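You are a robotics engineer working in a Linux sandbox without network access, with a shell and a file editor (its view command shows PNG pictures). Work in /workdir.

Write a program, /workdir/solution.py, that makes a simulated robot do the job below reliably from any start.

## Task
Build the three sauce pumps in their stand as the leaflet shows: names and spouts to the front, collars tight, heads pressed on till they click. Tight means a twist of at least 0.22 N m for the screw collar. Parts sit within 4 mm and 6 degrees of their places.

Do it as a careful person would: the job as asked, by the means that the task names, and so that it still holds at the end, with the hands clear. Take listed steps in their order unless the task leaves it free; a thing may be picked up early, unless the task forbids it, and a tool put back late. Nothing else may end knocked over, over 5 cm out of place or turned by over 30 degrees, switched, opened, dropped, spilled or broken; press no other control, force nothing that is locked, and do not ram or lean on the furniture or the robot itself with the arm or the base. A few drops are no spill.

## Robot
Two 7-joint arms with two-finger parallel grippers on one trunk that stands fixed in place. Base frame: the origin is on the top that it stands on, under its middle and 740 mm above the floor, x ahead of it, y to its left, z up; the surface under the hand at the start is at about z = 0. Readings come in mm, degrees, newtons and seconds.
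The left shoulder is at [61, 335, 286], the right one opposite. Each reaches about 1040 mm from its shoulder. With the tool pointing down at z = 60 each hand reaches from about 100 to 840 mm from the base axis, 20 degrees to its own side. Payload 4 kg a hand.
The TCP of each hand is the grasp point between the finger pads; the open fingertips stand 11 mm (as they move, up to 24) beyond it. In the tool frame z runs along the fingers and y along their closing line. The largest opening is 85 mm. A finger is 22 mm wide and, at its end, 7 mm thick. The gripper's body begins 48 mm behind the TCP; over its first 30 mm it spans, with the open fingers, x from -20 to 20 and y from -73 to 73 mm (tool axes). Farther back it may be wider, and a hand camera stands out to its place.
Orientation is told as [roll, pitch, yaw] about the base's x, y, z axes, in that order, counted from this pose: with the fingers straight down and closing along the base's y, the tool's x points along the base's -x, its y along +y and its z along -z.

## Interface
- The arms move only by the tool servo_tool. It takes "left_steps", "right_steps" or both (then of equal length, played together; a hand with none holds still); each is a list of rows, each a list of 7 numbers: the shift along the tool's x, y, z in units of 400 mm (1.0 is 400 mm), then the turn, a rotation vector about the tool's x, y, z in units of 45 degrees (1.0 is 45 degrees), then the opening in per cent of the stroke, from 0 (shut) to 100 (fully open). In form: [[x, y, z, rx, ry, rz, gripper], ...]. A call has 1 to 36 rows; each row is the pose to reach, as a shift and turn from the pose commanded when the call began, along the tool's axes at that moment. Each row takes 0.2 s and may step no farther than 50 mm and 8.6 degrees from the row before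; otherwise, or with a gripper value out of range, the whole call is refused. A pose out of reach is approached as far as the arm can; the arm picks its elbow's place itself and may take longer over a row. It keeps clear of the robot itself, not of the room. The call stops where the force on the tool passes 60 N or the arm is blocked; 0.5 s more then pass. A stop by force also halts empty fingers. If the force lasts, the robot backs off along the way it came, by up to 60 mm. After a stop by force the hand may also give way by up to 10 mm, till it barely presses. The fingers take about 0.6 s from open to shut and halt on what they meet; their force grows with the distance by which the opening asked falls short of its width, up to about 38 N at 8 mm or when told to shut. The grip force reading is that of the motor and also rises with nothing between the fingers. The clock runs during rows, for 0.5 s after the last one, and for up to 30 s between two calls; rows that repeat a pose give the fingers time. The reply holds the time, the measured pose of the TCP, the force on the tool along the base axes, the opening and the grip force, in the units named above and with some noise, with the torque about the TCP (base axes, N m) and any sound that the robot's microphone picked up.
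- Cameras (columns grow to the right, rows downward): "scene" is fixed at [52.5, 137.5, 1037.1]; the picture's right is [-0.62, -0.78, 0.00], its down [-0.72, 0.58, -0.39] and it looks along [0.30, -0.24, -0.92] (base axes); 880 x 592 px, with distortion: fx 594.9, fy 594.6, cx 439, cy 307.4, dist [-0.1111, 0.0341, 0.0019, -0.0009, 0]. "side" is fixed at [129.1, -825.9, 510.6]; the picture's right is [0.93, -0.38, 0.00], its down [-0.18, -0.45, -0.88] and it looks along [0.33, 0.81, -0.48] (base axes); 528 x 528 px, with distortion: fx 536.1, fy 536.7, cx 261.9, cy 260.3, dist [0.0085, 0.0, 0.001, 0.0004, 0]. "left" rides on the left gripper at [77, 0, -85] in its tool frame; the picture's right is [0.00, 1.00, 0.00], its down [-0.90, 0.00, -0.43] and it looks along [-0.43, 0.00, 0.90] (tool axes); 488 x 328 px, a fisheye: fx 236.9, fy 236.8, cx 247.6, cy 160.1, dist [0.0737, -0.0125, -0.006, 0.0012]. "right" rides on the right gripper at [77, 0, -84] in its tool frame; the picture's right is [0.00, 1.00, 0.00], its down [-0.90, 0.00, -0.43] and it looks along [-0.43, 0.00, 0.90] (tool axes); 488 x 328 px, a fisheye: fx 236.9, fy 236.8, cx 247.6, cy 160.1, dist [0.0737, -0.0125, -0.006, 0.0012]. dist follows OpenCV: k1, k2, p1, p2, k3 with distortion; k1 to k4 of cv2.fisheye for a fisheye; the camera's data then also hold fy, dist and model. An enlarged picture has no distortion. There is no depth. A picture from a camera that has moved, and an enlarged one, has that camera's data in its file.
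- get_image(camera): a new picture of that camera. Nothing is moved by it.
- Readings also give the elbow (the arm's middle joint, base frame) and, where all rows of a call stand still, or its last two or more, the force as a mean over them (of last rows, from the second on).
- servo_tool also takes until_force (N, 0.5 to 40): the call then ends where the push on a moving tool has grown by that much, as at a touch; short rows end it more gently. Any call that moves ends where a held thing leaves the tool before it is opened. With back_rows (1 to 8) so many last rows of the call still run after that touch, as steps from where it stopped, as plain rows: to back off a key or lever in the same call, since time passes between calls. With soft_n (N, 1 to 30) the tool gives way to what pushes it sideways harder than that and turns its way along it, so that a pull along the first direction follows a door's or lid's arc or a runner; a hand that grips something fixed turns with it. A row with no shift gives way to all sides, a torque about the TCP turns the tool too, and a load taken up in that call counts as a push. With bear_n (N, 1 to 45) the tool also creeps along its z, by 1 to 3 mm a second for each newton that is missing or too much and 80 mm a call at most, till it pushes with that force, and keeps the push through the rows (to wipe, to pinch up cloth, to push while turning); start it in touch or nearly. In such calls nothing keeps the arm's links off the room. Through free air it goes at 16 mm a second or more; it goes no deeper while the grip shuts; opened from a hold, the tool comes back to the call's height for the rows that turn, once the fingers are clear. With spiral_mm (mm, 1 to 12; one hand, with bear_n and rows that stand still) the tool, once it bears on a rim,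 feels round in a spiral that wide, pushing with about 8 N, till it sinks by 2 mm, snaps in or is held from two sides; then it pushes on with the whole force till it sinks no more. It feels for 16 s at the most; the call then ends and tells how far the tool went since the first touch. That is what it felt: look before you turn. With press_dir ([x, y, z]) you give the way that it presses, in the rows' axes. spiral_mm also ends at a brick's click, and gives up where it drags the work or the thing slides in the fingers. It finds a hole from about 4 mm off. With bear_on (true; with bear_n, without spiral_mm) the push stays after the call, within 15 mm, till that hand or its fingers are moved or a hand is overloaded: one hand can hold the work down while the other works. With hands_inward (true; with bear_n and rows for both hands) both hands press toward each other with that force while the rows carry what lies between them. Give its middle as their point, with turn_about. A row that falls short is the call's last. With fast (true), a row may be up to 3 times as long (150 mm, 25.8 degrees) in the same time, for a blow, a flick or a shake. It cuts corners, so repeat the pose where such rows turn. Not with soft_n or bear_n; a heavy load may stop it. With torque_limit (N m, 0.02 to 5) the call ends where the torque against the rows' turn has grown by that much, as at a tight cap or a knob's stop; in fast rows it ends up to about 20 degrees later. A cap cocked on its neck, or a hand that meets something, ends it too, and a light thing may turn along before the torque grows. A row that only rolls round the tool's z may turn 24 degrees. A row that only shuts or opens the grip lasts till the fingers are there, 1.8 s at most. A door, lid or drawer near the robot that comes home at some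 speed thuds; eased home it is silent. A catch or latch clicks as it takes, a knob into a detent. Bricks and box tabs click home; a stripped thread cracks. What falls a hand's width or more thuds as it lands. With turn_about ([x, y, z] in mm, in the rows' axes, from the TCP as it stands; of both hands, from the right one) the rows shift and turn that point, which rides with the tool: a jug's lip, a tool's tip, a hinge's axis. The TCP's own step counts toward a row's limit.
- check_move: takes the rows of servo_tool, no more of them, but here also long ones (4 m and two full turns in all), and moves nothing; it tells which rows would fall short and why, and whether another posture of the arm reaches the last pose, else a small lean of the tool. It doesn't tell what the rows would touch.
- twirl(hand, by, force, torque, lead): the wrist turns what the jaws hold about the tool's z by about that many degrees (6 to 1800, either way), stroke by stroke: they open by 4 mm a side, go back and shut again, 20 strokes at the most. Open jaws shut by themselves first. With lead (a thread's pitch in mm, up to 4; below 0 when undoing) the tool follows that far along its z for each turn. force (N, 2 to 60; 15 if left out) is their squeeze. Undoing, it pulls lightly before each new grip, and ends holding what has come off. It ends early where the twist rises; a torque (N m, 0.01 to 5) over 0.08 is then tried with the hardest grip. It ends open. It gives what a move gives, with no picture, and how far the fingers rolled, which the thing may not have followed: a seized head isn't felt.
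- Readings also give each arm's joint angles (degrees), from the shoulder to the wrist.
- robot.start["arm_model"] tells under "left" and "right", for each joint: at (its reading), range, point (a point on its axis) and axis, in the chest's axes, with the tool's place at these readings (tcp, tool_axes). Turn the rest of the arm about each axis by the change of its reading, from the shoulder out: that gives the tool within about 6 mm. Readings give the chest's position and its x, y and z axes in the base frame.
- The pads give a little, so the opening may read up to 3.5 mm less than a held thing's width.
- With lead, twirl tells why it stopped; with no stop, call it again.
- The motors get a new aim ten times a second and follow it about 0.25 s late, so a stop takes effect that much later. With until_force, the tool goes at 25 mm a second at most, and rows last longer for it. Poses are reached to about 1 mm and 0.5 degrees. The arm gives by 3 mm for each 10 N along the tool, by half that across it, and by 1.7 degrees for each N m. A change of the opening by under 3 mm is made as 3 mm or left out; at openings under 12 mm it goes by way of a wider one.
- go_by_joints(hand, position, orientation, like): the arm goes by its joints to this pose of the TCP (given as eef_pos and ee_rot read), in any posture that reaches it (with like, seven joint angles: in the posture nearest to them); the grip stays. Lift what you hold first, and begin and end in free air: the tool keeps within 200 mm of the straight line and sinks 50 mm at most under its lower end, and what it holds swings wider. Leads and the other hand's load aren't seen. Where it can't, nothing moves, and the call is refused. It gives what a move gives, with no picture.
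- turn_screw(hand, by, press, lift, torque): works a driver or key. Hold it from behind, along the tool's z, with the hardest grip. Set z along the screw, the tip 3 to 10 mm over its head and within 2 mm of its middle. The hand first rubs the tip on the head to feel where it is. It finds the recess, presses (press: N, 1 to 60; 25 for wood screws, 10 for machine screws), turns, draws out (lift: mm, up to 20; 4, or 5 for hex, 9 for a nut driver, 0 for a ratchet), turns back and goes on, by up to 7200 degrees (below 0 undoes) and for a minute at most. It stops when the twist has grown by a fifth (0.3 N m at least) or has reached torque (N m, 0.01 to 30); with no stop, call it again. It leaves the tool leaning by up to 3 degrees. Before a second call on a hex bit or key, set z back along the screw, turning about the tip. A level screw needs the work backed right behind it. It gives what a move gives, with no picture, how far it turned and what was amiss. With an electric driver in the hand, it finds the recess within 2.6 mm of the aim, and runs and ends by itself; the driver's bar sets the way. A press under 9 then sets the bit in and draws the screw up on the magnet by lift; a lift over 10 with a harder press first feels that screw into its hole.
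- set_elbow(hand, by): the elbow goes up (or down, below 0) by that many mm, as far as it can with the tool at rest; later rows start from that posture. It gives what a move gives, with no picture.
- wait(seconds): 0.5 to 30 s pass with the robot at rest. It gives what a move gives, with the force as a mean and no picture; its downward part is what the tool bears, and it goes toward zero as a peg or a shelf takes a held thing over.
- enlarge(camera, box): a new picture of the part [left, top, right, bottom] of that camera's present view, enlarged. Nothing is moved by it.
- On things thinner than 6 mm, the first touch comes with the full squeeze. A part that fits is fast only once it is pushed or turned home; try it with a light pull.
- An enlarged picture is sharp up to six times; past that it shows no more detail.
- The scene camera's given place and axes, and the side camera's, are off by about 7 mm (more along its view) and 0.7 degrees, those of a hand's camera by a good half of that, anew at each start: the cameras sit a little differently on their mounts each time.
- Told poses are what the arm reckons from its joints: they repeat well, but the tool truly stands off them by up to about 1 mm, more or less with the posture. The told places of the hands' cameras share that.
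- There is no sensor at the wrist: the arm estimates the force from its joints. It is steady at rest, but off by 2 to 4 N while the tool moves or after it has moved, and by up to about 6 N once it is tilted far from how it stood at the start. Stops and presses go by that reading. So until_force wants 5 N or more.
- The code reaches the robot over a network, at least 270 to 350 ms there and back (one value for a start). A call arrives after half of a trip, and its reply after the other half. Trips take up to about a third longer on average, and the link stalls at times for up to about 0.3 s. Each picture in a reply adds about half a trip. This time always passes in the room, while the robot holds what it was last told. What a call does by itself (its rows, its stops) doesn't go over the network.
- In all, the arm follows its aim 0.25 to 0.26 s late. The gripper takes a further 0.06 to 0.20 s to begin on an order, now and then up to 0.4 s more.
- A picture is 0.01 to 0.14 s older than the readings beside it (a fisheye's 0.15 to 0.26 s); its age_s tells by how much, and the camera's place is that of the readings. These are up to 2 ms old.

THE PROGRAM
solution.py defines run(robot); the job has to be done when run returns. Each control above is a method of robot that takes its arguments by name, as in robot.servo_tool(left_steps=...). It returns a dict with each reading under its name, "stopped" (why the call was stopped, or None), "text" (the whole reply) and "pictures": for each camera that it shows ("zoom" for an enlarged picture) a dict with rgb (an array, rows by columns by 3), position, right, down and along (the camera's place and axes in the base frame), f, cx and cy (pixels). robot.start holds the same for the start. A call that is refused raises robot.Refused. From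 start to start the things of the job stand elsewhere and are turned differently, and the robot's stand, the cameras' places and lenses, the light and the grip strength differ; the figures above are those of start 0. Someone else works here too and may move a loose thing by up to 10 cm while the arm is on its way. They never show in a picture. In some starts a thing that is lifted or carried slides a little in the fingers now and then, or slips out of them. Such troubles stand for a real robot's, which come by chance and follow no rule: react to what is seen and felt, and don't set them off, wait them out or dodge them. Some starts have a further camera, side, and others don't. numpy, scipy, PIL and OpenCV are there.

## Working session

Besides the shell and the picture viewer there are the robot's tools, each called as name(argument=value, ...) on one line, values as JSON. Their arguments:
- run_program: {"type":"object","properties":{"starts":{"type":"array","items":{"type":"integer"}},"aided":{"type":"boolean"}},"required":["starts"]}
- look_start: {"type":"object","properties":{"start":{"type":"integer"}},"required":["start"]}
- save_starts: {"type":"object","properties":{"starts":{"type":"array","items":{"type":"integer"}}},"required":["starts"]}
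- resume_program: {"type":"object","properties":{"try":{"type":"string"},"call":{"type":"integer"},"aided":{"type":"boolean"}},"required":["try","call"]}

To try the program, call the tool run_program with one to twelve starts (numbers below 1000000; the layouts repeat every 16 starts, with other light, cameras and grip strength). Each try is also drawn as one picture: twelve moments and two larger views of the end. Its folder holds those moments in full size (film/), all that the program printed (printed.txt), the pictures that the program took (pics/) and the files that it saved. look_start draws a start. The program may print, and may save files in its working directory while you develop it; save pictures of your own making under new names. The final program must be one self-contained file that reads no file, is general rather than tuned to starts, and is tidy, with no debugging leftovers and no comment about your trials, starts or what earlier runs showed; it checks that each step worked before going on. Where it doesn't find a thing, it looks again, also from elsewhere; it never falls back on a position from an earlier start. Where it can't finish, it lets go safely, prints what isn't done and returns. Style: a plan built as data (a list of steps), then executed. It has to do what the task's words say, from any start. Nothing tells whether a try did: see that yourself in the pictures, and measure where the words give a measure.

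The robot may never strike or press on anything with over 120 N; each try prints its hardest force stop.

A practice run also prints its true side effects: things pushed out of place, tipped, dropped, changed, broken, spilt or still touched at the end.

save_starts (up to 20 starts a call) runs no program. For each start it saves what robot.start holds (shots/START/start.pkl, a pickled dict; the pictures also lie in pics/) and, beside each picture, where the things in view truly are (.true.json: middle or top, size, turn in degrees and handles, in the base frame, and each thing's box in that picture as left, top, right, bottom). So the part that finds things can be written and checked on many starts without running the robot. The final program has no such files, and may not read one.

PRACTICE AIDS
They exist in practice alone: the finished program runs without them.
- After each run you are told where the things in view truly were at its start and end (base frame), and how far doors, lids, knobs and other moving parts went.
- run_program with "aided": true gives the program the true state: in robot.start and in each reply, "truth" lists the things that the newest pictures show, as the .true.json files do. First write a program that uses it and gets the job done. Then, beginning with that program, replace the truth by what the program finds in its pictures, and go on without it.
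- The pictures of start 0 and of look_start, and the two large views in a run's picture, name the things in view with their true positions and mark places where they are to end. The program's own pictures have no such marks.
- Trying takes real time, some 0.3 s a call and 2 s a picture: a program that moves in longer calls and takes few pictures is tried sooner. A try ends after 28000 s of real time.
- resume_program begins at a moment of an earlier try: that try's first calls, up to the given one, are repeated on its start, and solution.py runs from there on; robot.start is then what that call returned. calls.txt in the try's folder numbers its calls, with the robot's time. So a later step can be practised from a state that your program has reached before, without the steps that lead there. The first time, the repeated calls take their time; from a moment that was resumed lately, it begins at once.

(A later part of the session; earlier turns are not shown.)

```bash
cd /workdir; mkdir -p v; python3 -c "
import pickle, json, numpy as np, cv2
ims=[]
for i in range(16):
    s=pickle.load(open(f'shots/{i}/start.pkl','rb'))
    p=s['pictures']
    print(i, list(p.keys()), s['left_eef_pos'], s['left_ee_rot'], s['right_eef_pos'], s['right_ee_rot'], s['chest position'], p['scene']['position'], p['scene']['along'], p['scene']['rgb'].shape,p['scene']['f'], p['left']['f'], p['left']['rgb'].shape)
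    ims.append(p['scene']['rgb'])
for k in range(4):
    a=np.vstack([np.hstack(ims[4*k:4*k+2]),np.hstack(ims[4*k+2:4*k+4])])
    cv2.imwrite(f'v/sc{k}.png',a[:,:,::-1])
for i in range(16):
    d={}
    import glob
    for f in glob.glob(f'shots/{i}/pics/*.true.json'):
        for t in json.load(open(f))['things']:
            d[(t['name'],tuple(t['centre']))]=t
    print('---',i)
    for k in sorted(d): print('  ',k, d[k]['size'], d[k]['yaw'], d[k]['tilt'], {a:b for a,b in d[k].items() if a not in('name','centre','size','yaw','tilt','box','foot_top_z')})
"
```

```text
0 ['scene', 'right', 'left', 'side'] [449.7, 94.5, 294.5] [0.0, 0.0, 0.0] [556.9, -397.9, 263.2] [0.1, 0.0, 0.0] [0.0, -0.1, 285.8] [  52.5  137.5 1037.1] [ 0.3033 -0.2424 -0.9215] (592, 880, 3) 594.9 236.9 (328, 488, 3)
1 ['scene', 'right', 'left', 'side'] [543.2, -11.0, 339.0] [-0.1, 0.0, 0.0] [461.1, -522.6, 264.7] [0.0, 0.0, 0.0] [-0.1, -0.0, 285.7] [ 521.6 -593.7 1061.3] [-0.1489  0.133  -0.9799] (592, 880, 3) 656.0 236.9 (328, 488, 3)
2 ['scene', 'right', 'left', 'side'] [448.6, 101.0, 297.2] [0.0, 0.0, 0.0] [506.3, -440.1, 280.4] [-0.1, 0.0, 0.0] [0.1, -0.0, 285.9] [ 113.    98.5 1053.4] [ 0.2612 -0.189  -0.9466] (592, 880, 3) 595.1 236.9 (328, 488, 3)
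3 ['scene', 'right', 'left', 'side'] [543.0, 11.2, 338.8] [0.0, 0.0, 0.0] [468.2, -589.0, 282.1] [0.0, 0.0, 0.0] [-0.0, 0.1, 285.8] [  -5.3  -15.1 1052.5] [ 0.3476 -0.0867 -0.9336] (592, 880, 3) 689.3 236.9 (328, 488, 3)
4 ['scene', 'right', 'left', 'side'] [543.3, 6.1, 301.6] [0.0, 0.0, 0.0] [473.4, -451.1, 262.2] [0.0, 0.0, 0.1] [-0.0, 0.1, 285.8] [  99.7  -77.3 1082.5] [ 0.1664  0.0122 -0.986 ] (592, 880, 3) 597.7 236.9 (328, 488, 3)
5 ['scene', 'right', 'left', 'side'] [450.9, 90.4, 291.1] [0.0, -0.1, 0.0] [474.6, -264.9, 273.0] [0.1, 0.1, 0.0] [-0.2, 0.0, 285.7] [ 108.6   72.3 1084.5] [ 0.2517 -0.128  -0.9593] (592, 880, 3) 656.4 236.9 (328, 488, 3)
6 ['scene', 'right', 'left', 'side'] [540.4, 53.7, 330.5] [0.0, 0.0, 0.0] [459.9, -289.4, 267.4] [0.0, -0.1, 0.0] [0.1, -0.1, 285.7] [  38.4   53.9 1027.4] [ 0.3225 -0.1006 -0.9412] (592, 880, 3) 659.6 236.9 (328, 488, 3)
7 ['scene', 'right', 'left', 'side'] [542.0, -40.8, 289.1] [0.0, 0.0, 0.0] [206.8, -781.8, 306.9] [0.0, 0.0, 0.1] [0.0, -0.0, 286.1] [  40.2 -174.8 1054.8] [ 0.2978 -0.2381 -0.9244] (592, 880, 3) 653.8 236.9 (328, 488, 3)
8 ['scene', 'right', 'left', 'side'] [538.1, -76.2, 331.5] [0.0, 0.0, 0.0] [206.5, -781.1, 304.1] [0.0, 0.0, 0.0] [0.0, 0.0, 285.8] [ 355.3 -667.7 1110.2] [ 0.0063  0.1217 -0.9925] (592, 880, 3) 574.5 236.9 (328, 488, 3)
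9 ['scene', 'right', 'left', 'side'] [374.7, -30.5, 278.2] [0.1, 0.0, -0.1] [209.9, -781.4, 291.3] [0.0, 0.0, 0.1] [-0.2, 0.0, 285.9] [ 428.9 -300.7 1110.2] [ 0.0044 -0.1353 -0.9908] (592, 880, 3) 550.4 236.9 (328, 488, 3)
10 ['scene', 'right', 'left', 'side'] [376.1, -7.0, 347.6] [0.0, 0.0, 0.1] [416.5, -626.5, 260.7] [0.0, 0.0, 0.0] [-0.0, -0.1, 285.7] [ 377.7 -161.5 1060.2] [ 0.003  -0.1824 -0.9832] (592, 880, 3) 589.2 236.9 (328, 488, 3)
11 ['scene', 'right', 'left', 'side'] [543.1, 20.7, 345.7] [-0.1, 0.1, 0.1] [433.9, -327.1, 269.4] [0.0, 0.0, 0.0] [0.0, -0.1, 285.8] [-111.3  -58.9 1401.5] [ 0.3272  0.0439 -0.9439] (592, 880, 3) 738.1 236.9 (328, 488, 3)
12 ['scene', 'right', 'left', 'side'] [453.3, -77.0, 320.5] [0.0, 0.0, 0.0] [375.2, -502.1, 337.7] [0.1, 0.0, -0.1] [0.1, -0.1, 285.8] [ -22.  -156.6 1038.8] [ 0.3194  0.0115 -0.9475] (592, 880, 3) 702.3 236.9 (328, 488, 3)
13 ['scene', 'right', 'left', 'side'] [541.5, -44.1, 343.0] [0.0, 0.0, 0.1] [381.8, -512.7, 331.1] [0.0, -0.1, 0.1] [-0.1, -0.2, 285.8] [ 218.9 -162.1 1131.3] [ 0.0991 -0.0099 -0.995 ] (592, 880, 3) 637.4 236.9 (328, 488, 3)
14 ['scene', 'right', 'left', 'side'] [594.1, -9.7, 246.8] [0.0, 0.0, 0.1] [207.1, -781.5, 287.8] [0.0, 0.0, 0.1] [-0.2, 0.1, 285.9] [ 555.2 -244.3 1088. ] [-0.1768 -0.2222 -0.9588] (592, 880, 3) 537.0 236.9 (328, 488, 3)
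15 ['scene', 'right', 'left', 'side'] [538.3, 70.5, 299.6] [-0.1, 0.0, 0.0] [542.1, -410.7, 268.7] [0.0, 0.0, 0.0] [-0.1, 0.0, 285.8] [ -38.3   90.9 1371.1] [ 0.2932 -0.0938 -0.9514] (592, 880, 3) 738.1 236.9 (328, 488, 3)
--- 0
   ('chili crock', (494.0, 170.0, 39.0)) [56.0, 56.0, 78.0] 82.0 0 {}
   ('drip pan', (180.0, -39.0, 9.0)) [250.0, 38.0, 18.0] -121.0 0 {}
   ('mustard crock', (424.0, 379.0, 39.0)) [56.0, 56.0, 78.0] -153.0 0 {}
   ('pump barrel', (214.0, -397.0, 45.0)) [36.0, 36.0, 90.0] -54.0 0 {}
   ('pump barrel', (554.0, -322.0, 45.0)) [36.0, 36.0, 90.0] -178.0 0 {}
   ('pump barrel', (637.0, -300.0, 45.0)) [36.0, 36.0, 90.0] 135.0 0 {}
   ('pump head', (325.0, -140.0, 11.0)) [26.0, 74.0, 21.0] -86.0 0 {}
   ('pump head', (401.0, -202.0, 11.0)) [26.0, 74.0, 21.0] -88.0 0 {}
   ('pump plunger', (263.0, -255.0, 30.0)) [12.0, 12.0, 50.0] -103.0 0 {}
   ('pump plunger', (327.0, -270.0, 30.0)) [12.0, 12.0, 50.0] -103.0 0 {}
   ('pump plunger', (391.0, -286.0, 30.0)) [12.0, 12.0, 50.0] -103.0 0 {}
   ('pump stand', (452.0, -25.0, 13.0)) [270.0, 132.0, 26.0] -90.0 0 {}
   ('screw collar', (255.0, 160.0, 9.0)) [47.0, 47.0, 17.0] -68.0 0 {}
   ('screw collar', (308.0, 319.0, 9.0)) [47.0, 47.0, 17.0] -147.0 0 {}
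   ('screw collar', (394.0, 187.0, 9.0)) [47.0, 47.0, 17.0] 70.0 0 {}
   ('steak crock', (512.0, 288.0, 39.0)) [56.0, 56.0, 78.0] 87.0 0 {}
--- 1
   ('chili crock', (615.0, -105.0, 39.0)) [56.0, 56.0, 78.0] -2.0 0 {}
   ('drip pan', (145.0, -463.0, 9.0)) [250.0, 38.0, 18.0] -155.0 0 {}
   ('mustard crock', (480.0, -37.0, 39.0)) [56.0, 56.0, 78.0] 7.0 0 {}
   ('pump barrel', (201.0, -782.0, 45.0)) [36.0, 36.0, 90.0] 117.0 0 {}
   ('pump barrel', (244.0, -626.0, 45.0)) [36.0, 36.0, 90.0] -131.0 0 {}
   ('pump barrel', (560.0, -684.0, 45.0)) [36.0, 36.0, 90.0] -79.0 0 {}
   ('pump head', (320.0, -555.0, 11.0)) [26.0, 74.0, 21.0] 164.0 0 {}
   ('pump head', (399.0, -574.0, 11.0)) [26.0, 74.0, 21.0] -108.0 0 {}
   ('pump plunger', (359.0, -695.0, 30.0)) [12.0, 12.0, 50.0] -90.0 0 {}
   ('pump plunger', (425.0, -695.0, 30.0)) [12.0, 12.0, 50.0] -90.0 0 {}
   ('pump plunger', (491.0, -694.0, 30.0)) [12.0, 12.0, 50.0] -90.0 0 {}
   ('pump stand', (414.0, -355.0, 13.0)) [270.0, 132.0, 26.0] 90.0 0 {}
   ('screw collar', (228.0, -148.0, 9.0)) [47.0, 47.0, 17.0] -53.0 0 {}
   ('screw collar', (304.0, -247.0, 9.0)) [47.0, 47.0, 17.0] 88.0 0 {}
   ('screw collar', (384.0, -125.0, 9.0)) [47.0, 47.0, 17.0] -73.0 0 {}
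   ('steak crock', (472.0, -163.0, 39.0)) [56.0, 56.0, 78.0] -30.0 0 {}
--- 2
   ('chili crock', (313.0, 79.0, 39.0)) [56.0, 56.0, 78.0] -63.0 0 {}
   ('drip pan', (151.0, 41.0, 9.0)) [250.0, 38.0, 18.0] 94.0 0 {}
   ('mustard crock', (427.0, 177.0, 39.0)) [56.0, 56.0, 78.0] 149.0 0 {}
   ('pump barrel', (229.0, -153.0, 45.0)) [36.0, 36.0, 90.0] 167.0 0 {}
   ('pump barrel', (604.0, -370.0, 45.0)) [36.0, 36.0, 90.0] -39.0 0 {}
   ('pump barrel', (607.0, -299.0, 45.0)) [36.0, 36.0, 90.0] 168.0 0 {}
   ('pump head', (311.0, -136.0, 11.0)) [26.0, 74.0, 21.0] -106.0 0 {}
   ('pump head', (388.0, -203.0, 11.0)) [26.0, 74.0, 21.0] -97.0 0 {}
   ('pump plunger', (367.0, -275.0, 30.0)) [12.0, 12.0, 50.0] -83.0 0 {}
   ('pump plunger', (433.0, -267.0, 30.0)) [12.0, 12.0, 50.0] -83.0 0 {}
   ('pump plunger', (498.0, -258.0, 30.0)) [12.0, 12.0, 50.0] -83.0 0 {}
   ('pump stand', (454.0, -32.0, 13.0)) [270.0, 132.0, 26.0] -88.0 0 {}
   ('screw collar', (240.0, 249.0, 9.0)) [47.0, 47.0, 17.0] -84.0 0 {}
   ('screw collar', (323.0, 209.0, 9.0)) [47.0, 47.0, 17.0] 33.0 0 {}
   ('screw collar', (461.0, 267.0, 9.0)) [47.0, 47.0, 17.0] 96.0 0 {}
   ('steak crock', (382.0, 345.0, 39.0)) [56.0, 56.0, 78.0] 70.0 0 {}
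--- 3
   ('chili crock', (545.0, 230.0, 39.0)) [56.0, 56.0, 78.0] -72.0 0 {}
   ('drip pan', (151.0, -205.0, 9.0)) [250.0, 38.0, 18.0] 20.0 0 {}
   ('mustard crock', (173.0, 101.0, 39.0)) [56.0, 56.0, 78.0] -131.0 0 {}
   ('pump barrel', (207.0, -384.0, 45.0)) [36.0, 36.0, 90.0] 9.0 0 {}
   ('pump barrel', (252.0, -459.0, 45.0)) [36.0, 36.0, 90.0] 115.0 0 {}
   ('pump barrel', (563.0, -435.0, 45.0)) [36.0, 36.0, 90.0] -23.0 0 {}
   ('pump head', (237.0, -304.0, 11.0)) [26.0, 74.0, 21.0] -106.0 0 {}
   ('pump head', (388.0, -291.0, 11.0)) [26.0, 74.0, 21.0] -91.0 0 {}
   ('pump plunger', (390.0, -360.0, 30.0)) [12.0, 12.0, 50.0] -89.0 0 {}
   ('pump plunger', (456.0, -358.0, 30.0)) [12.0, 12.0, 50.0] -89.0 0 {}
   ('pump plunger', (522.0, -357.0, 30.0)) [12.0, 12.0, 50.0] -89.0 0 {}
   ('pump stand', (399.0, -124.0, 13.0)) [270.0, 132.0, 26.0] -90.0 0 {}
   ('screw collar', (274.0, 4.0, 9.0)) [47.0, 47.0, 17.0] -74.0 0 {}
   ('screw collar', (422.0, 236.0, 9.0)) [47.0, 47.0, 17.0] -143.0 0 {}
   ('screw collar', (434.0, 81.0, 9.0)) [47.0, 47.0, 17.0] -110.0 0 {}
   ('steak crock', (192.0, 3.0, 39.0)) [56.0, 56.0, 78.0] -95.0 0 {}
--- 4
   ('chili crock', (122.0, -71.0, 39.0)) [56.0, 56.0, 78.0] -173.0 0 {}
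   ('drip pan', (222.0, -53.0, 9.0)) [250.0, 38.0, 18.0] -100.0 0 {}
   ('mustard crock', (552.0, 278.0, 39.0)) [56.0, 56.0, 78.0] 170.0 0 {}
   ('pump barrel', (148.0, -401.0, 45.0)) [36.0, 36.0, 90.0] 137.0 0 {}
   ('pump barrel', (233.0, -387.0, 45.0)) [36.0, 36.0, 90.0] 71.0 0 {}
   ('pump barrel', (438.0, -429.0, 47.0)) [36.0, 36.0, 90.0] 10.0 11 {}
   ('pump head', (186.0, -220.0, 11.0)) [26.0, 74.0, 21.0] -81.0 0 {}
   ('pump head', (295.0, -258.0, 11.0)) [26.0, 74.0, 21.0] -94.0 0 {}
   ('pump plunger', (285.0, -328.0, 30.0)) [12.0, 12.0, 50.0] -86.0 0 {}
   ('pump plunger', (350.0, -323.0, 30.0)) [12.0, 12.0, 50.0] -86.0 0 {}
   ('pump plunger', (416.0, -318.0, 30.0)) [12.0, 12.0, 50.0] -86.0 0 {}
   ('pump stand', (380.0, -45.0, 13.0)) [270.0, 132.0, 26.0] -97.0 0 {}
   ('screw collar', (115.0, 47.0, 9.0)) [47.0, 47.0, 17.0] -165.0 0 {}
   ('screw collar', (297.0, 202.0, 9.0)) [47.0, 47.0, 17.0] -122.0 0 {}
   ('screw collar', (411.0, 163.0, 9.0)) [47.0, 47.0, 17.0] -107.0 0 {}
   ('steak crock', (437.0, 248.0, 39.0)) [56.0, 56.0, 78.0] 113.0 0 {}
--- 5
   ('chili crock', (492.0, 307.0, 39.0)) [56.0, 56.0, 78.0] 67.0 0 {}
   ('drip pan', (150.0, -4.0, 9.0)) [250.0, 38.0, 18.0] 88.0 0 {}
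   ('mustard crock', (665.0, 267.0, 39.0)) [56.0, 56.0, 78.0] -140.0 0 {}
   ('pump barrel', (308.0, 26.0, 45.0)) [36.0, 36.0, 90.0] 59.0 0 {}
   ('pump barrel', (528.0, -286.0, 45.0)) [36.0, 36.0, 90.0] -122.0 0 {}
   ('pump barrel', (642.0, -322.0, 45.0)) [36.0, 36.0, 90.0] 108.0 0 {}
   ('pump head', (219.0, -229.0, 11.0)) [26.0, 74.0, 21.0] -47.0 0 {}
   ('pump head', (316.0, -88.0, 11.0)) [26.0, 74.0, 21.0] -62.0 0 {}
   ('pump plunger', (336.0, -158.0, 30.0)) [12.0, 12.0, 50.0] -91.0 0 {}
   ('pump plunger', (402.0, -159.0, 30.0)) [12.0, 12.0, 50.0] -91.0 0 {}
   ('pump plunger', (468.0, -160.0, 30.0)) [12.0, 12.0, 50.0] -91.0 0 {}
   ('pump stand', (448.0, 25.0, 13.0)) [270.0, 132.0, 26.0] -87.0 0 {}
   ('screw collar', (260.0, 176.0, 9.0)) [47.0, 47.0, 17.0] -65.0 0 {}
   ('screw collar', (400.0, 338.0, 9.0)) [47.0, 47.0, 17.0] -69.0 0 {}
   ('screw collar', (429.0, 227.0, 9.0)) [47.0, 47.0, 17.0] -91.0 0 {}
   ('steak crock', (235.0, 305.0, 39.0)) [56.0, 56.0, 78.0] 170.0 0 {}
--- 6
   ('chili crock', (151.0, 79.0, 39.0)) [56.0, 56.0, 78.0] 88.0 0 {}
   ('drip pan', (268.0, 26.0, 9.0)) [250.0, 38.0, 18.0] -69.0 0 {}
   ('mustard crock', (194.0, 314.0, 39.0)) [56.0, 56.0, 78.0] 122.0 0 {}
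   ('pump barrel', (169.0, -363.0, 45.0)) [36.0, 36.0, 90.0] -33.0 0 {}
   ('pump barrel', (287.0, -300.0, 45.0)) [36.0, 36.0, 90.0] -29.0 0 {}
   ('pump barrel', (669.0, -284.0, 45.0)) [36.0, 36.0, 90.0] -138.0 0 {}
   ('pump head', (244.0, -169.0, 11.0)) [26.0, 74.0, 21.0] -100.0 0 {}
   ('pump head', (380.0, -151.0, 11.0)) [26.0, 74.0, 21.0] -99.0 0 {}
   ('pump plunger', (390.0, -270.0, 30.0)) [12.0, 12.0, 50.0] -92.0 0 {}
   ('pump plunger', (456.0, -273.0, 30.0)) [12.0, 12.0, 50.0] -92.0 0 {}
   ('pump plunger', (522.0, -275.0, 30.0)) [12.0, 12.0, 50.0] -92.0 0 {}
   ('pump stand', (448.0, 30.0, 13.0)) [270.0, 132.0, 26.0] -92.0 0 {}
   ('screw collar', (293.0, 234.0, 9.0)) [47.0, 47.0, 17.0] -92.0 0 {}
   ('screw collar', (378.0, 300.0, 9.0)) [47.0, 47.0, 17.0] -83.0 0 {}
   ('screw collar', (404.0, 214.0, 9.0)) [47.0, 47.0, 17.0] -78.0 0 {}
   ('steak crock', (491.0, 289.0, 39.0)) [56.0, 56.0, 78.0] -29.0 0 {}
--- 7
   ('chili crock', (333.0, -274.0, 39.0)) [56.0, 56.0, 78.0] -79.0 0 {}
   ('drip pan', (231.0, -481.0, 9.0)) [250.0, 38.0, 18.0] -87.0 0 {}
   ('mustard crock', (427.0, -250.0, 39.0)) [56.0, 56.0, 78.0] -54.0 0 {}
   ('pump barrel', (137.0, -446.0, 45.0)) [36.0, 36.0, 90.0] 2.0 0 {}
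   ('pump barrel', (198.0, -773.0, 45.0)) [36.0, 36.0, 90.0] 55.0 0 {}
   ('pump barrel', (519.0, -807.0, 45.0)) [36.0, 36.0, 90.0] -27.0 0 {}
   ('pump head', (221.0, -660.0, 11.0)) [26.0, 74.0, 21.0] -107.0 0 {}
   ('pump head', (328.0, -639.0, 11.0)) [26.0, 74.0, 21.0] -73.0 0 {}
   ('pump plunger', (289.0, -733.0, 30.0)) [12.0, 12.0, 50.0] -92.0 0 {}
   ('pump plunger', (355.0, -735.0, 30.0)) [12.0, 12.0, 50.0] -92.0 0 {}
   ('pump plunger', (421.0, -737.0, 30.0)) [12.0, 12.0, 50.0] -92.0 0 {}
   ('pump stand', (376.0, -459.0, 13.0)) [270.0, 132.0, 26.0] -89.0 0 {}
   ('screw collar', (141.0, -228.0, 9.0)) [47.0, 47.0, 17.0] -66.0 0 {}
   ('screw collar', (226.0, -243.0, 9.0)) [47.0, 47.0, 17.0] -96.0 0 {}
   ('screw collar', (332.0, -139.0, 9.0)) [47.0, 47.0, 17.0] -102.0 0 {}
   ('steak crock', (466.0, -113.0, 39.0)) [56.0, 56.0, 78.0] 70.0 0 {}
--- 8
   ('chili crock', (157.0, -394.0, 39.0)) [56.0, 56.0, 78.0] -80.0 0 {}
   ('drip pan', (208.0, -546.0, 9.0)) [250.0, 38.0, 18.0] -134.0 0 {}
   ('mustard crock', (469.0, -321.0, 39.0)) [56.0, 56.0, 78.0] -53.0 0 {}
   ('pump barrel', (209.0, -708.0, 45.0)) [36.0, 36.0, 90.0] 63.0 0 {}
   ('pump barrel', (265.0, -864.0, 45.0)) [36.0, 36.0, 90.0] 64.0 0 {}
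   ('pump barrel', (330.0, -905.0, 45.0)) [36.0, 36.0, 90.0] 14.0 0 {}
   ('pump head', (323.0, -758.0, 11.0)) [26.0, 74.0, 21.0] -1.0 0 {}
   ('pump head', (407.0, -712.0, 11.0)) [26.0, 74.0, 21.0] 62.0 0 {}
   ('pump plunger', (396.0, -793.0, 30.0)) [12.0, 12.0, 50.0] -89.0 0 {}
   ('pump plunger', (462.0, -792.0, 30.0)) [12.0, 12.0, 50.0] -89.0 0 {}
   ('pump plunger', (528.0, -791.0, 30.0)) [12.0, 12.0, 50.0] -89.0 0 {}
   ('pump stand', (415.0, -525.0, 13.0)) [270.0, 132.0, 26.0] -90.0 0 {}
   ('screw collar', (304.0, -369.0, 9.0)) [47.0, 47.0, 17.0] 86.0 0 {}
   ('screw collar', (337.0, -189.0, 9.0)) [47.0, 47.0, 17.0] 63.0 0 {}
   ('screw collar', (338.0, -292.0, 9.0)) [47.0, 47.0, 17.0] -180.0 0 {}
   ('steak crock', (542.0, -153.0, 39.0)) [56.0, 56.0, 78.0] 96.0 0 {}
--- 9
   ('chili crock', (450.0, -243.0, 39.0)) [56.0, 56.0, 78.0] -86.0 0 {}
   ('drip pan', (216.0, -473.0, 9.0)) [250.0, 38.0, 18.0] 32.0 0 {}
   ('mustard crock', (563.0, -179.0, 39.0)) [56.0, 56.0, 78.0] -156.0 0 {}
   ('pump barrel', (127.0, -656.0, 45.0)) [36.0, 36.0, 90.0] -28.0 0 {}
   ('pump barrel', (519.0, -749.0, 45.0)) [36.0, 36.0, 90.0] -159.0 0 {}
   ('pump barrel', (600.0, -758.0, 45.0)) [36.0, 36.0, 90.0] 24.0 0 {}
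   ('pump head', (237.0, -651.0, 11.0)) [26.0, 74.0, 21.0] -115.0 0 {}
   ('pump head', (373.0, -640.0, 11.0)) [26.0, 74.0, 21.0] -94.0 0 {}
   ('pump plunger', (322.0, -701.0, 30.0)) [12.0, 12.0, 50.0] -92.0 0 {}
   ('pump plunger', (388.0, -704.0, 30.0)) [12.0, 12.0, 50.0] -92.0 0 {}
   ('pump plunger', (454.0, -706.0, 30.0)) [12.0, 12.0, 50.0] -92.0 0 {}
   ('pump stand', (456.0, -471.0, 13.0)) [270.0, 132.0, 26.0] -90.0 0 {}
   ('screw collar', (191.0, -242.0, 9.0)) [47.0, 47.0, 17.0] -102.0 0 {}
   ('screw collar', (334.0, -277.0, 9.0)) [47.0, 47.0, 17.0] 108.0 0 {}
   ('screw collar', (384.0, -106.0, 9.0)) [47.0, 47.0, 17.0] -117.0 0 {}
   ('steak crock', (567.0, -68.0, 39.0)) [56.0, 56.0, 78.0] -115.0 0 {}
--- 10
   ('chili crock', (387.0, -200.0, 39.0)) [56.0, 56.0, 78.0] -69.0 0 {}
   ('drip pan', (172.0, -403.0, 9.0)) [250.0, 38.0, 18.0] 93.0 0 {}
   ('mustard crock', (355.0, -30.0, 39.0)) [56.0, 56.0, 78.0] -166.0 0 {}
   ('pump barrel', (245.0, -490.0, 45.0)) [36.0, 36.0, 90.0] -66.0 0 {}
   ('pump barrel', (346.0, -805.0, 45.0)) [36.0, 36.0, 90.0] 72.0 0 {}
   ('pump barrel', (606.0, -728.0, 45.0)) [36.0, 36.0, 90.0] -90.0 0 {}
   ('pump head', (245.0, -585.0, 11.0)) [26.0, 74.0, 21.0] 27.0 0 {}
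   ('pump head', (328.0, -593.0, 11.0)) [26.0, 74.0, 21.0] -73.0 0 {}
   ('pump plunger', (340.0, -689.0, 30.0)) [12.0, 12.0, 50.0] -86.0 0 {}
   ('pump plunger', (405.0, -684.0, 30.0)) [12.0, 12.0, 50.0] -86.0 0 {}
   ('pump plunger', (471.0, -679.0, 30.0)) [12.0, 12.0, 50.0] -86.0 0 {}
   ('pump stand', (395.0, -400.0, 13.0)) [270.0, 132.0, 26.0] -94.0 0 {}
   ('screw collar', (156.0, -136.0, 9.0)) [47.0, 47.0, 17.0] -56.0 0 {}
   ('screw collar', (255.0, -233.0, 9.0)) [47.0, 47.0, 17.0] 27.0 0 {}
   ('screw collar', (387.0, -119.0, 9.0)) [47.0, 47.0, 17.0] -72.0 0 {}
   ('steak crock', (484.0, -87.0, 39.0)) [56.0, 56.0, 78.0] -54.0 0 {}
--- 11
   ('chili crock', (376.0, 191.0, 39.0)) [56.0, 56.0, 78.0] -114.0 0 {}
   ('drip pan', (172.0, -50.0, 9.0)) [250.0, 38.0, 18.0] -62.0 0 {}
   ('mustard crock', (478.0, 168.0, 39.0)) [56.0, 56.0, 78.0] 83.0 0 {}
   ('pump barrel', (278.0, -286.0, 45.0)) [36.0, 36.0, 90.0] -161.0 0 {}
   ('pump barrel', (601.0, -277.0, 45.0)) [36.0, 36.0, 90.0] -66.0 0 {}
   ('pump barrel', (620.0, -363.0, 45.0)) [36.0, 36.0, 90.0] -63.0 0 {}
   ('pump head', (273.0, -202.0, 11.0)) [26.0, 74.0, 21.0] -85.0 0 {}
   ('pump head', (399.0, -211.0, 11.0)) [26.0, 74.0, 21.0] -96.0 0 {}
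   ('pump plunger', (345.0, -291.0, 30.0)) [12.0, 12.0, 50.0] -88.0 0 {}
   ('pump plunger', (411.0, -288.0, 30.0)) [12.0, 12.0, 50.0] -88.0 0 {}
   ('pump plunger', (477.0, -285.0, 30.0)) [12.0, 12.0, 50.0] -88.0 0 {}
   ('pump stand', (418.0, -26.0, 13.0)) [270.0, 132.0, 26.0] -88.0 0 {}
   ('screw collar', (188.0, 126.0, 9.0)) [47.0, 47.0, 17.0] -66.0 0 {}
   ('screw collar', (258.0, 266.0, 9.0)) [47.0, 47.0, 17.0] -75.0 0 {}
   ('screw collar', (432.0, 293.0, 9.0)) [47.0, 47.0, 17.0] -38.0 0 {}
   ('steak crock', (242.0, 370.0, 39.0)) [56.0, 56.0, 78.0] 150.0 0 {}
--- 12
   ('chili crock', (178.0, -36.0, 39.0)) [56.0, 56.0, 78.0] -11.0 0 {}
   ('drip pan', (288.0, -106.0, 9.0)) [250.0, 38.0, 18.0] -92.0 0 {}
   ('mustard crock', (590.0, 202.0, 39.0)) [56.0, 56.0, 78.0] 23.0 0 {}
   ('pump barrel', (204.0, -170.0, 45.0)) [36.0, 36.0, 90.0] -77.0 0 {}
   ('pump barrel', (214.0, -427.0, 45.0)) [36.0, 36.0, 90.0] -156.0 0 {}
   ('pump barrel', (543.0, -511.0, 45.0)) [36.0, 36.0, 90.0] -72.0 0 {}
   ('pump head', (236.0, -285.0, 11.0)) [26.0, 74.0, 21.0] -114.0 0 {}
   ('pump head', (380.0, -294.0, 11.0)) [26.0, 74.0, 21.0] -92.0 0 {}
   ('pump plunger', (385.0, -391.0, 30.0)) [12.0, 12.0, 50.0] -84.0 0 {}
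   ('pump plunger', (451.0, -384.0, 30.0)) [12.0, 12.0, 50.0] -84.0 0 {}
   ('pump plunger', (517.0, -377.0, 30.0)) [12.0, 12.0, 50.0] -84.0 0 {}
   ('pump stand', (404.0, -123.0, 13.0)) [270.0, 132.0, 26.0] -91.0 0 {}
   ('screw collar', (236.0, 80.0, 9.0)) [47.0, 47.0, 17.0] -93.0 0 {}
   ('screw collar', (320.0, 127.0, 9.0)) [47.0, 47.0, 17.0] 56.0 0 {}
   ('screw collar', (413.0, 102.0, 9.0)) [47.0, 47.0, 17.0] 113.0 0 {}
   ('steak crock', (471.0, 214.0, 39.0)) [56.0, 56.0, 78.0] -117.0 0 {}
--- 13
   ('chili crock', (180.0, 45.0, 39.0)) [56.0, 56.0, 78.0] -127.0 0 {}
   ('drip pan', (187.0, -185.0, 9.0)) [250.0, 38.0, 18.0] -67.0 0 {}
   ('mustard crock', (550.0, 92.0, 39.0)) [56.0, 56.0, 78.0] 6.0 0 {}
   ('pump barrel', (241.0, -504.0, 45.0)) [36.0, 36.0, 90.0] 144.0 0 {}
   ('pump barrel', (555.0, -499.0, 45.0)) [36.0, 36.0, 90.0] -99.0 0 {}
   ('pump barrel', (640.0, -524.0, 45.0)) [36.0, 36.0, 90.0] -11.0 0 {}
   ('pump head', (226.0, -352.0, 11.0)) [26.0, 74.0, 21.0] -101.0 0 {}
   ('pump head', (403.0, -395.0, 11.0)) [26.0, 74.0, 21.0] -104.0 0 {}
   ('pump plunger', (353.0, -455.0, 30.0)) [12.0, 12.0, 50.0] -102.0 0 {}
   ('pump plunger', (418.0, -469.0, 30.0)) [12.0, 12.0, 50.0] -102.0 0 {}
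   ('pump plunger', (482.0, -483.0, 30.0)) [12.0, 12.0, 50.0] -102.0 0 {}
   ('pump stand', (432.0, -211.0, 13.0)) [270.0, 132.0, 26.0] -92.0 0 {}
   ('screw collar', (351.0, -15.0, 9.0)) [47.0, 47.0, 17.0] 164.0 0 {}
   ('screw collar', (403.0, 116.0, 9.0)) [47.0, 47.0, 17.0] -125.0 0 {}
   ('screw collar', (447.0, 1.0, 9.0)) [47.0, 47.0, 17.0] -66.0 0 {}
   ('steak crock', (227.0, 171.0, 39.0)) [56.0, 56.0, 78.0] -98.0 0 {}
--- 14
   ('chili crock', (234.0, -172.0, 39.0)) [56.0, 56.0, 78.0] -105.0 0 {}
   ('drip pan', (190.0, -526.0, 9.0)) [250.0, 38.0, 18.0] -119.0 0 {}
   ('mustard crock', (473.0, -263.0, 39.0)) [56.0, 56.0, 78.0] -56.0 0 {}
   ('pump barrel', (213.0, -733.0, 45.0)) [36.0, 36.0, 90.0] 129.0 0 {}
   ('pump barrel', (237.0, -868.0, 45.0)) [36.0, 36.0, 90.0] -32.0 0 {}
   ('pump barrel', (302.0, -817.0, 45.0)) [36.0, 36.0, 90.0] 92.0 0 {}
   ('pump head', (307.0, -706.0, 11.0)) [26.0, 74.0, 21.0] -103.0 0 {}
   ('pump head', (409.0, -695.0, 11.0)) [26.0, 74.0, 21.0] -88.0 0 {}
   ('pump plunger', (385.0, -776.0, 30.0)) [12.0, 12.0, 50.0] -87.0 0 {}
   ('pump plunger', (451.0, -773.0, 30.0)) [12.0, 12.0, 50.0] -87.0 0 {}
   ('pump plunger', (517.0, -769.0, 30.0)) [12.0, 12.0, 50.0] -87.0 0 {}
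   ('pump stand', (394.0, -519.0, 13.0)) [270.0, 132.0, 26.0] -94.0 0 {}
   ('screw collar', (222.0, -309.0, 9.0)) [47.0, 47.0, 17.0] -104.0 0 {}
   ('screw collar', (297.0, -320.0, 9.0)) [47.0, 47.0, 17.0] -63.0 0 {}
   ('screw collar', (387.0, -225.0, 9.0)) [47.0, 47.0, 17.0] -94.0 0 {}
   ('steak crock', (604.0, -147.0, 39.0)) [56.0, 56.0, 78.0] 10.0 0 {}
--- 15
   ('chili crock', (218.0, 97.0, 39.0)) [56.0, 56.0, 78.0] 72.0 0 {}
   ('drip pan', (202.0, -90.0, 9.0)) [250.0, 38.0, 18.0] -174.0 0 {}
   ('mustard crock', (206.0, 317.0, 39.0)) [56.0, 56.0, 78.0] -151.0 0 {}
   ('pump barrel', (284.0, -265.0, 45.0)) [36.0, 36.0, 90.0] -28.0 0 {}
   ('pump barrel', (438.0, -404.0, 45.0)) [36.0, 36.0, 90.0] 160.0 0 {}
   ('pump barrel', (595.0, -302.0, 45.0)) [36.0, 36.0, 90.0] -130.0 0 {}
   ('pump head', (228.0, -157.0, 11.0)) [26.0, 74.0, 21.0] -87.0 0 {}
   ('pump head', (388.0, -198.0, 11.0)) [26.0, 74.0, 21.0] -109.0 0 {}
   ('pump plunger', (375.0, -266.0, 30.0)) [12.0, 12.0, 50.0] -98.0 0 {}
   ('pump plunger', (440.0, -275.0, 30.0)) [12.0, 12.0, 50.0] -98.0 0 {}
   ('pump plunger', (506.0, -284.0, 30.0)) [12.0, 12.0, 50.0] -98.0 0 {}
   ('pump stand', (435.0, 35.0, 13.0)) [270.0, 132.0, 26.0] -97.0 0 {}
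   ('screw collar', (246.0, 193.0, 9.0)) [47.0, 47.0, 17.0] -75.0 0 {}
   ('screw collar', (331.0, 273.0, 9.0)) [47.0, 47.0, 17.0] -57.0 0 {}
   ('screw collar', (410.0, 231.0, 9.0)) [47.0, 47.0, 17.0] -66.0 0 {}
   ('steak crock', (507.0, 300.0, 39.0)) [56.0, 56.0, 78.0] 38.0 0 {}
```

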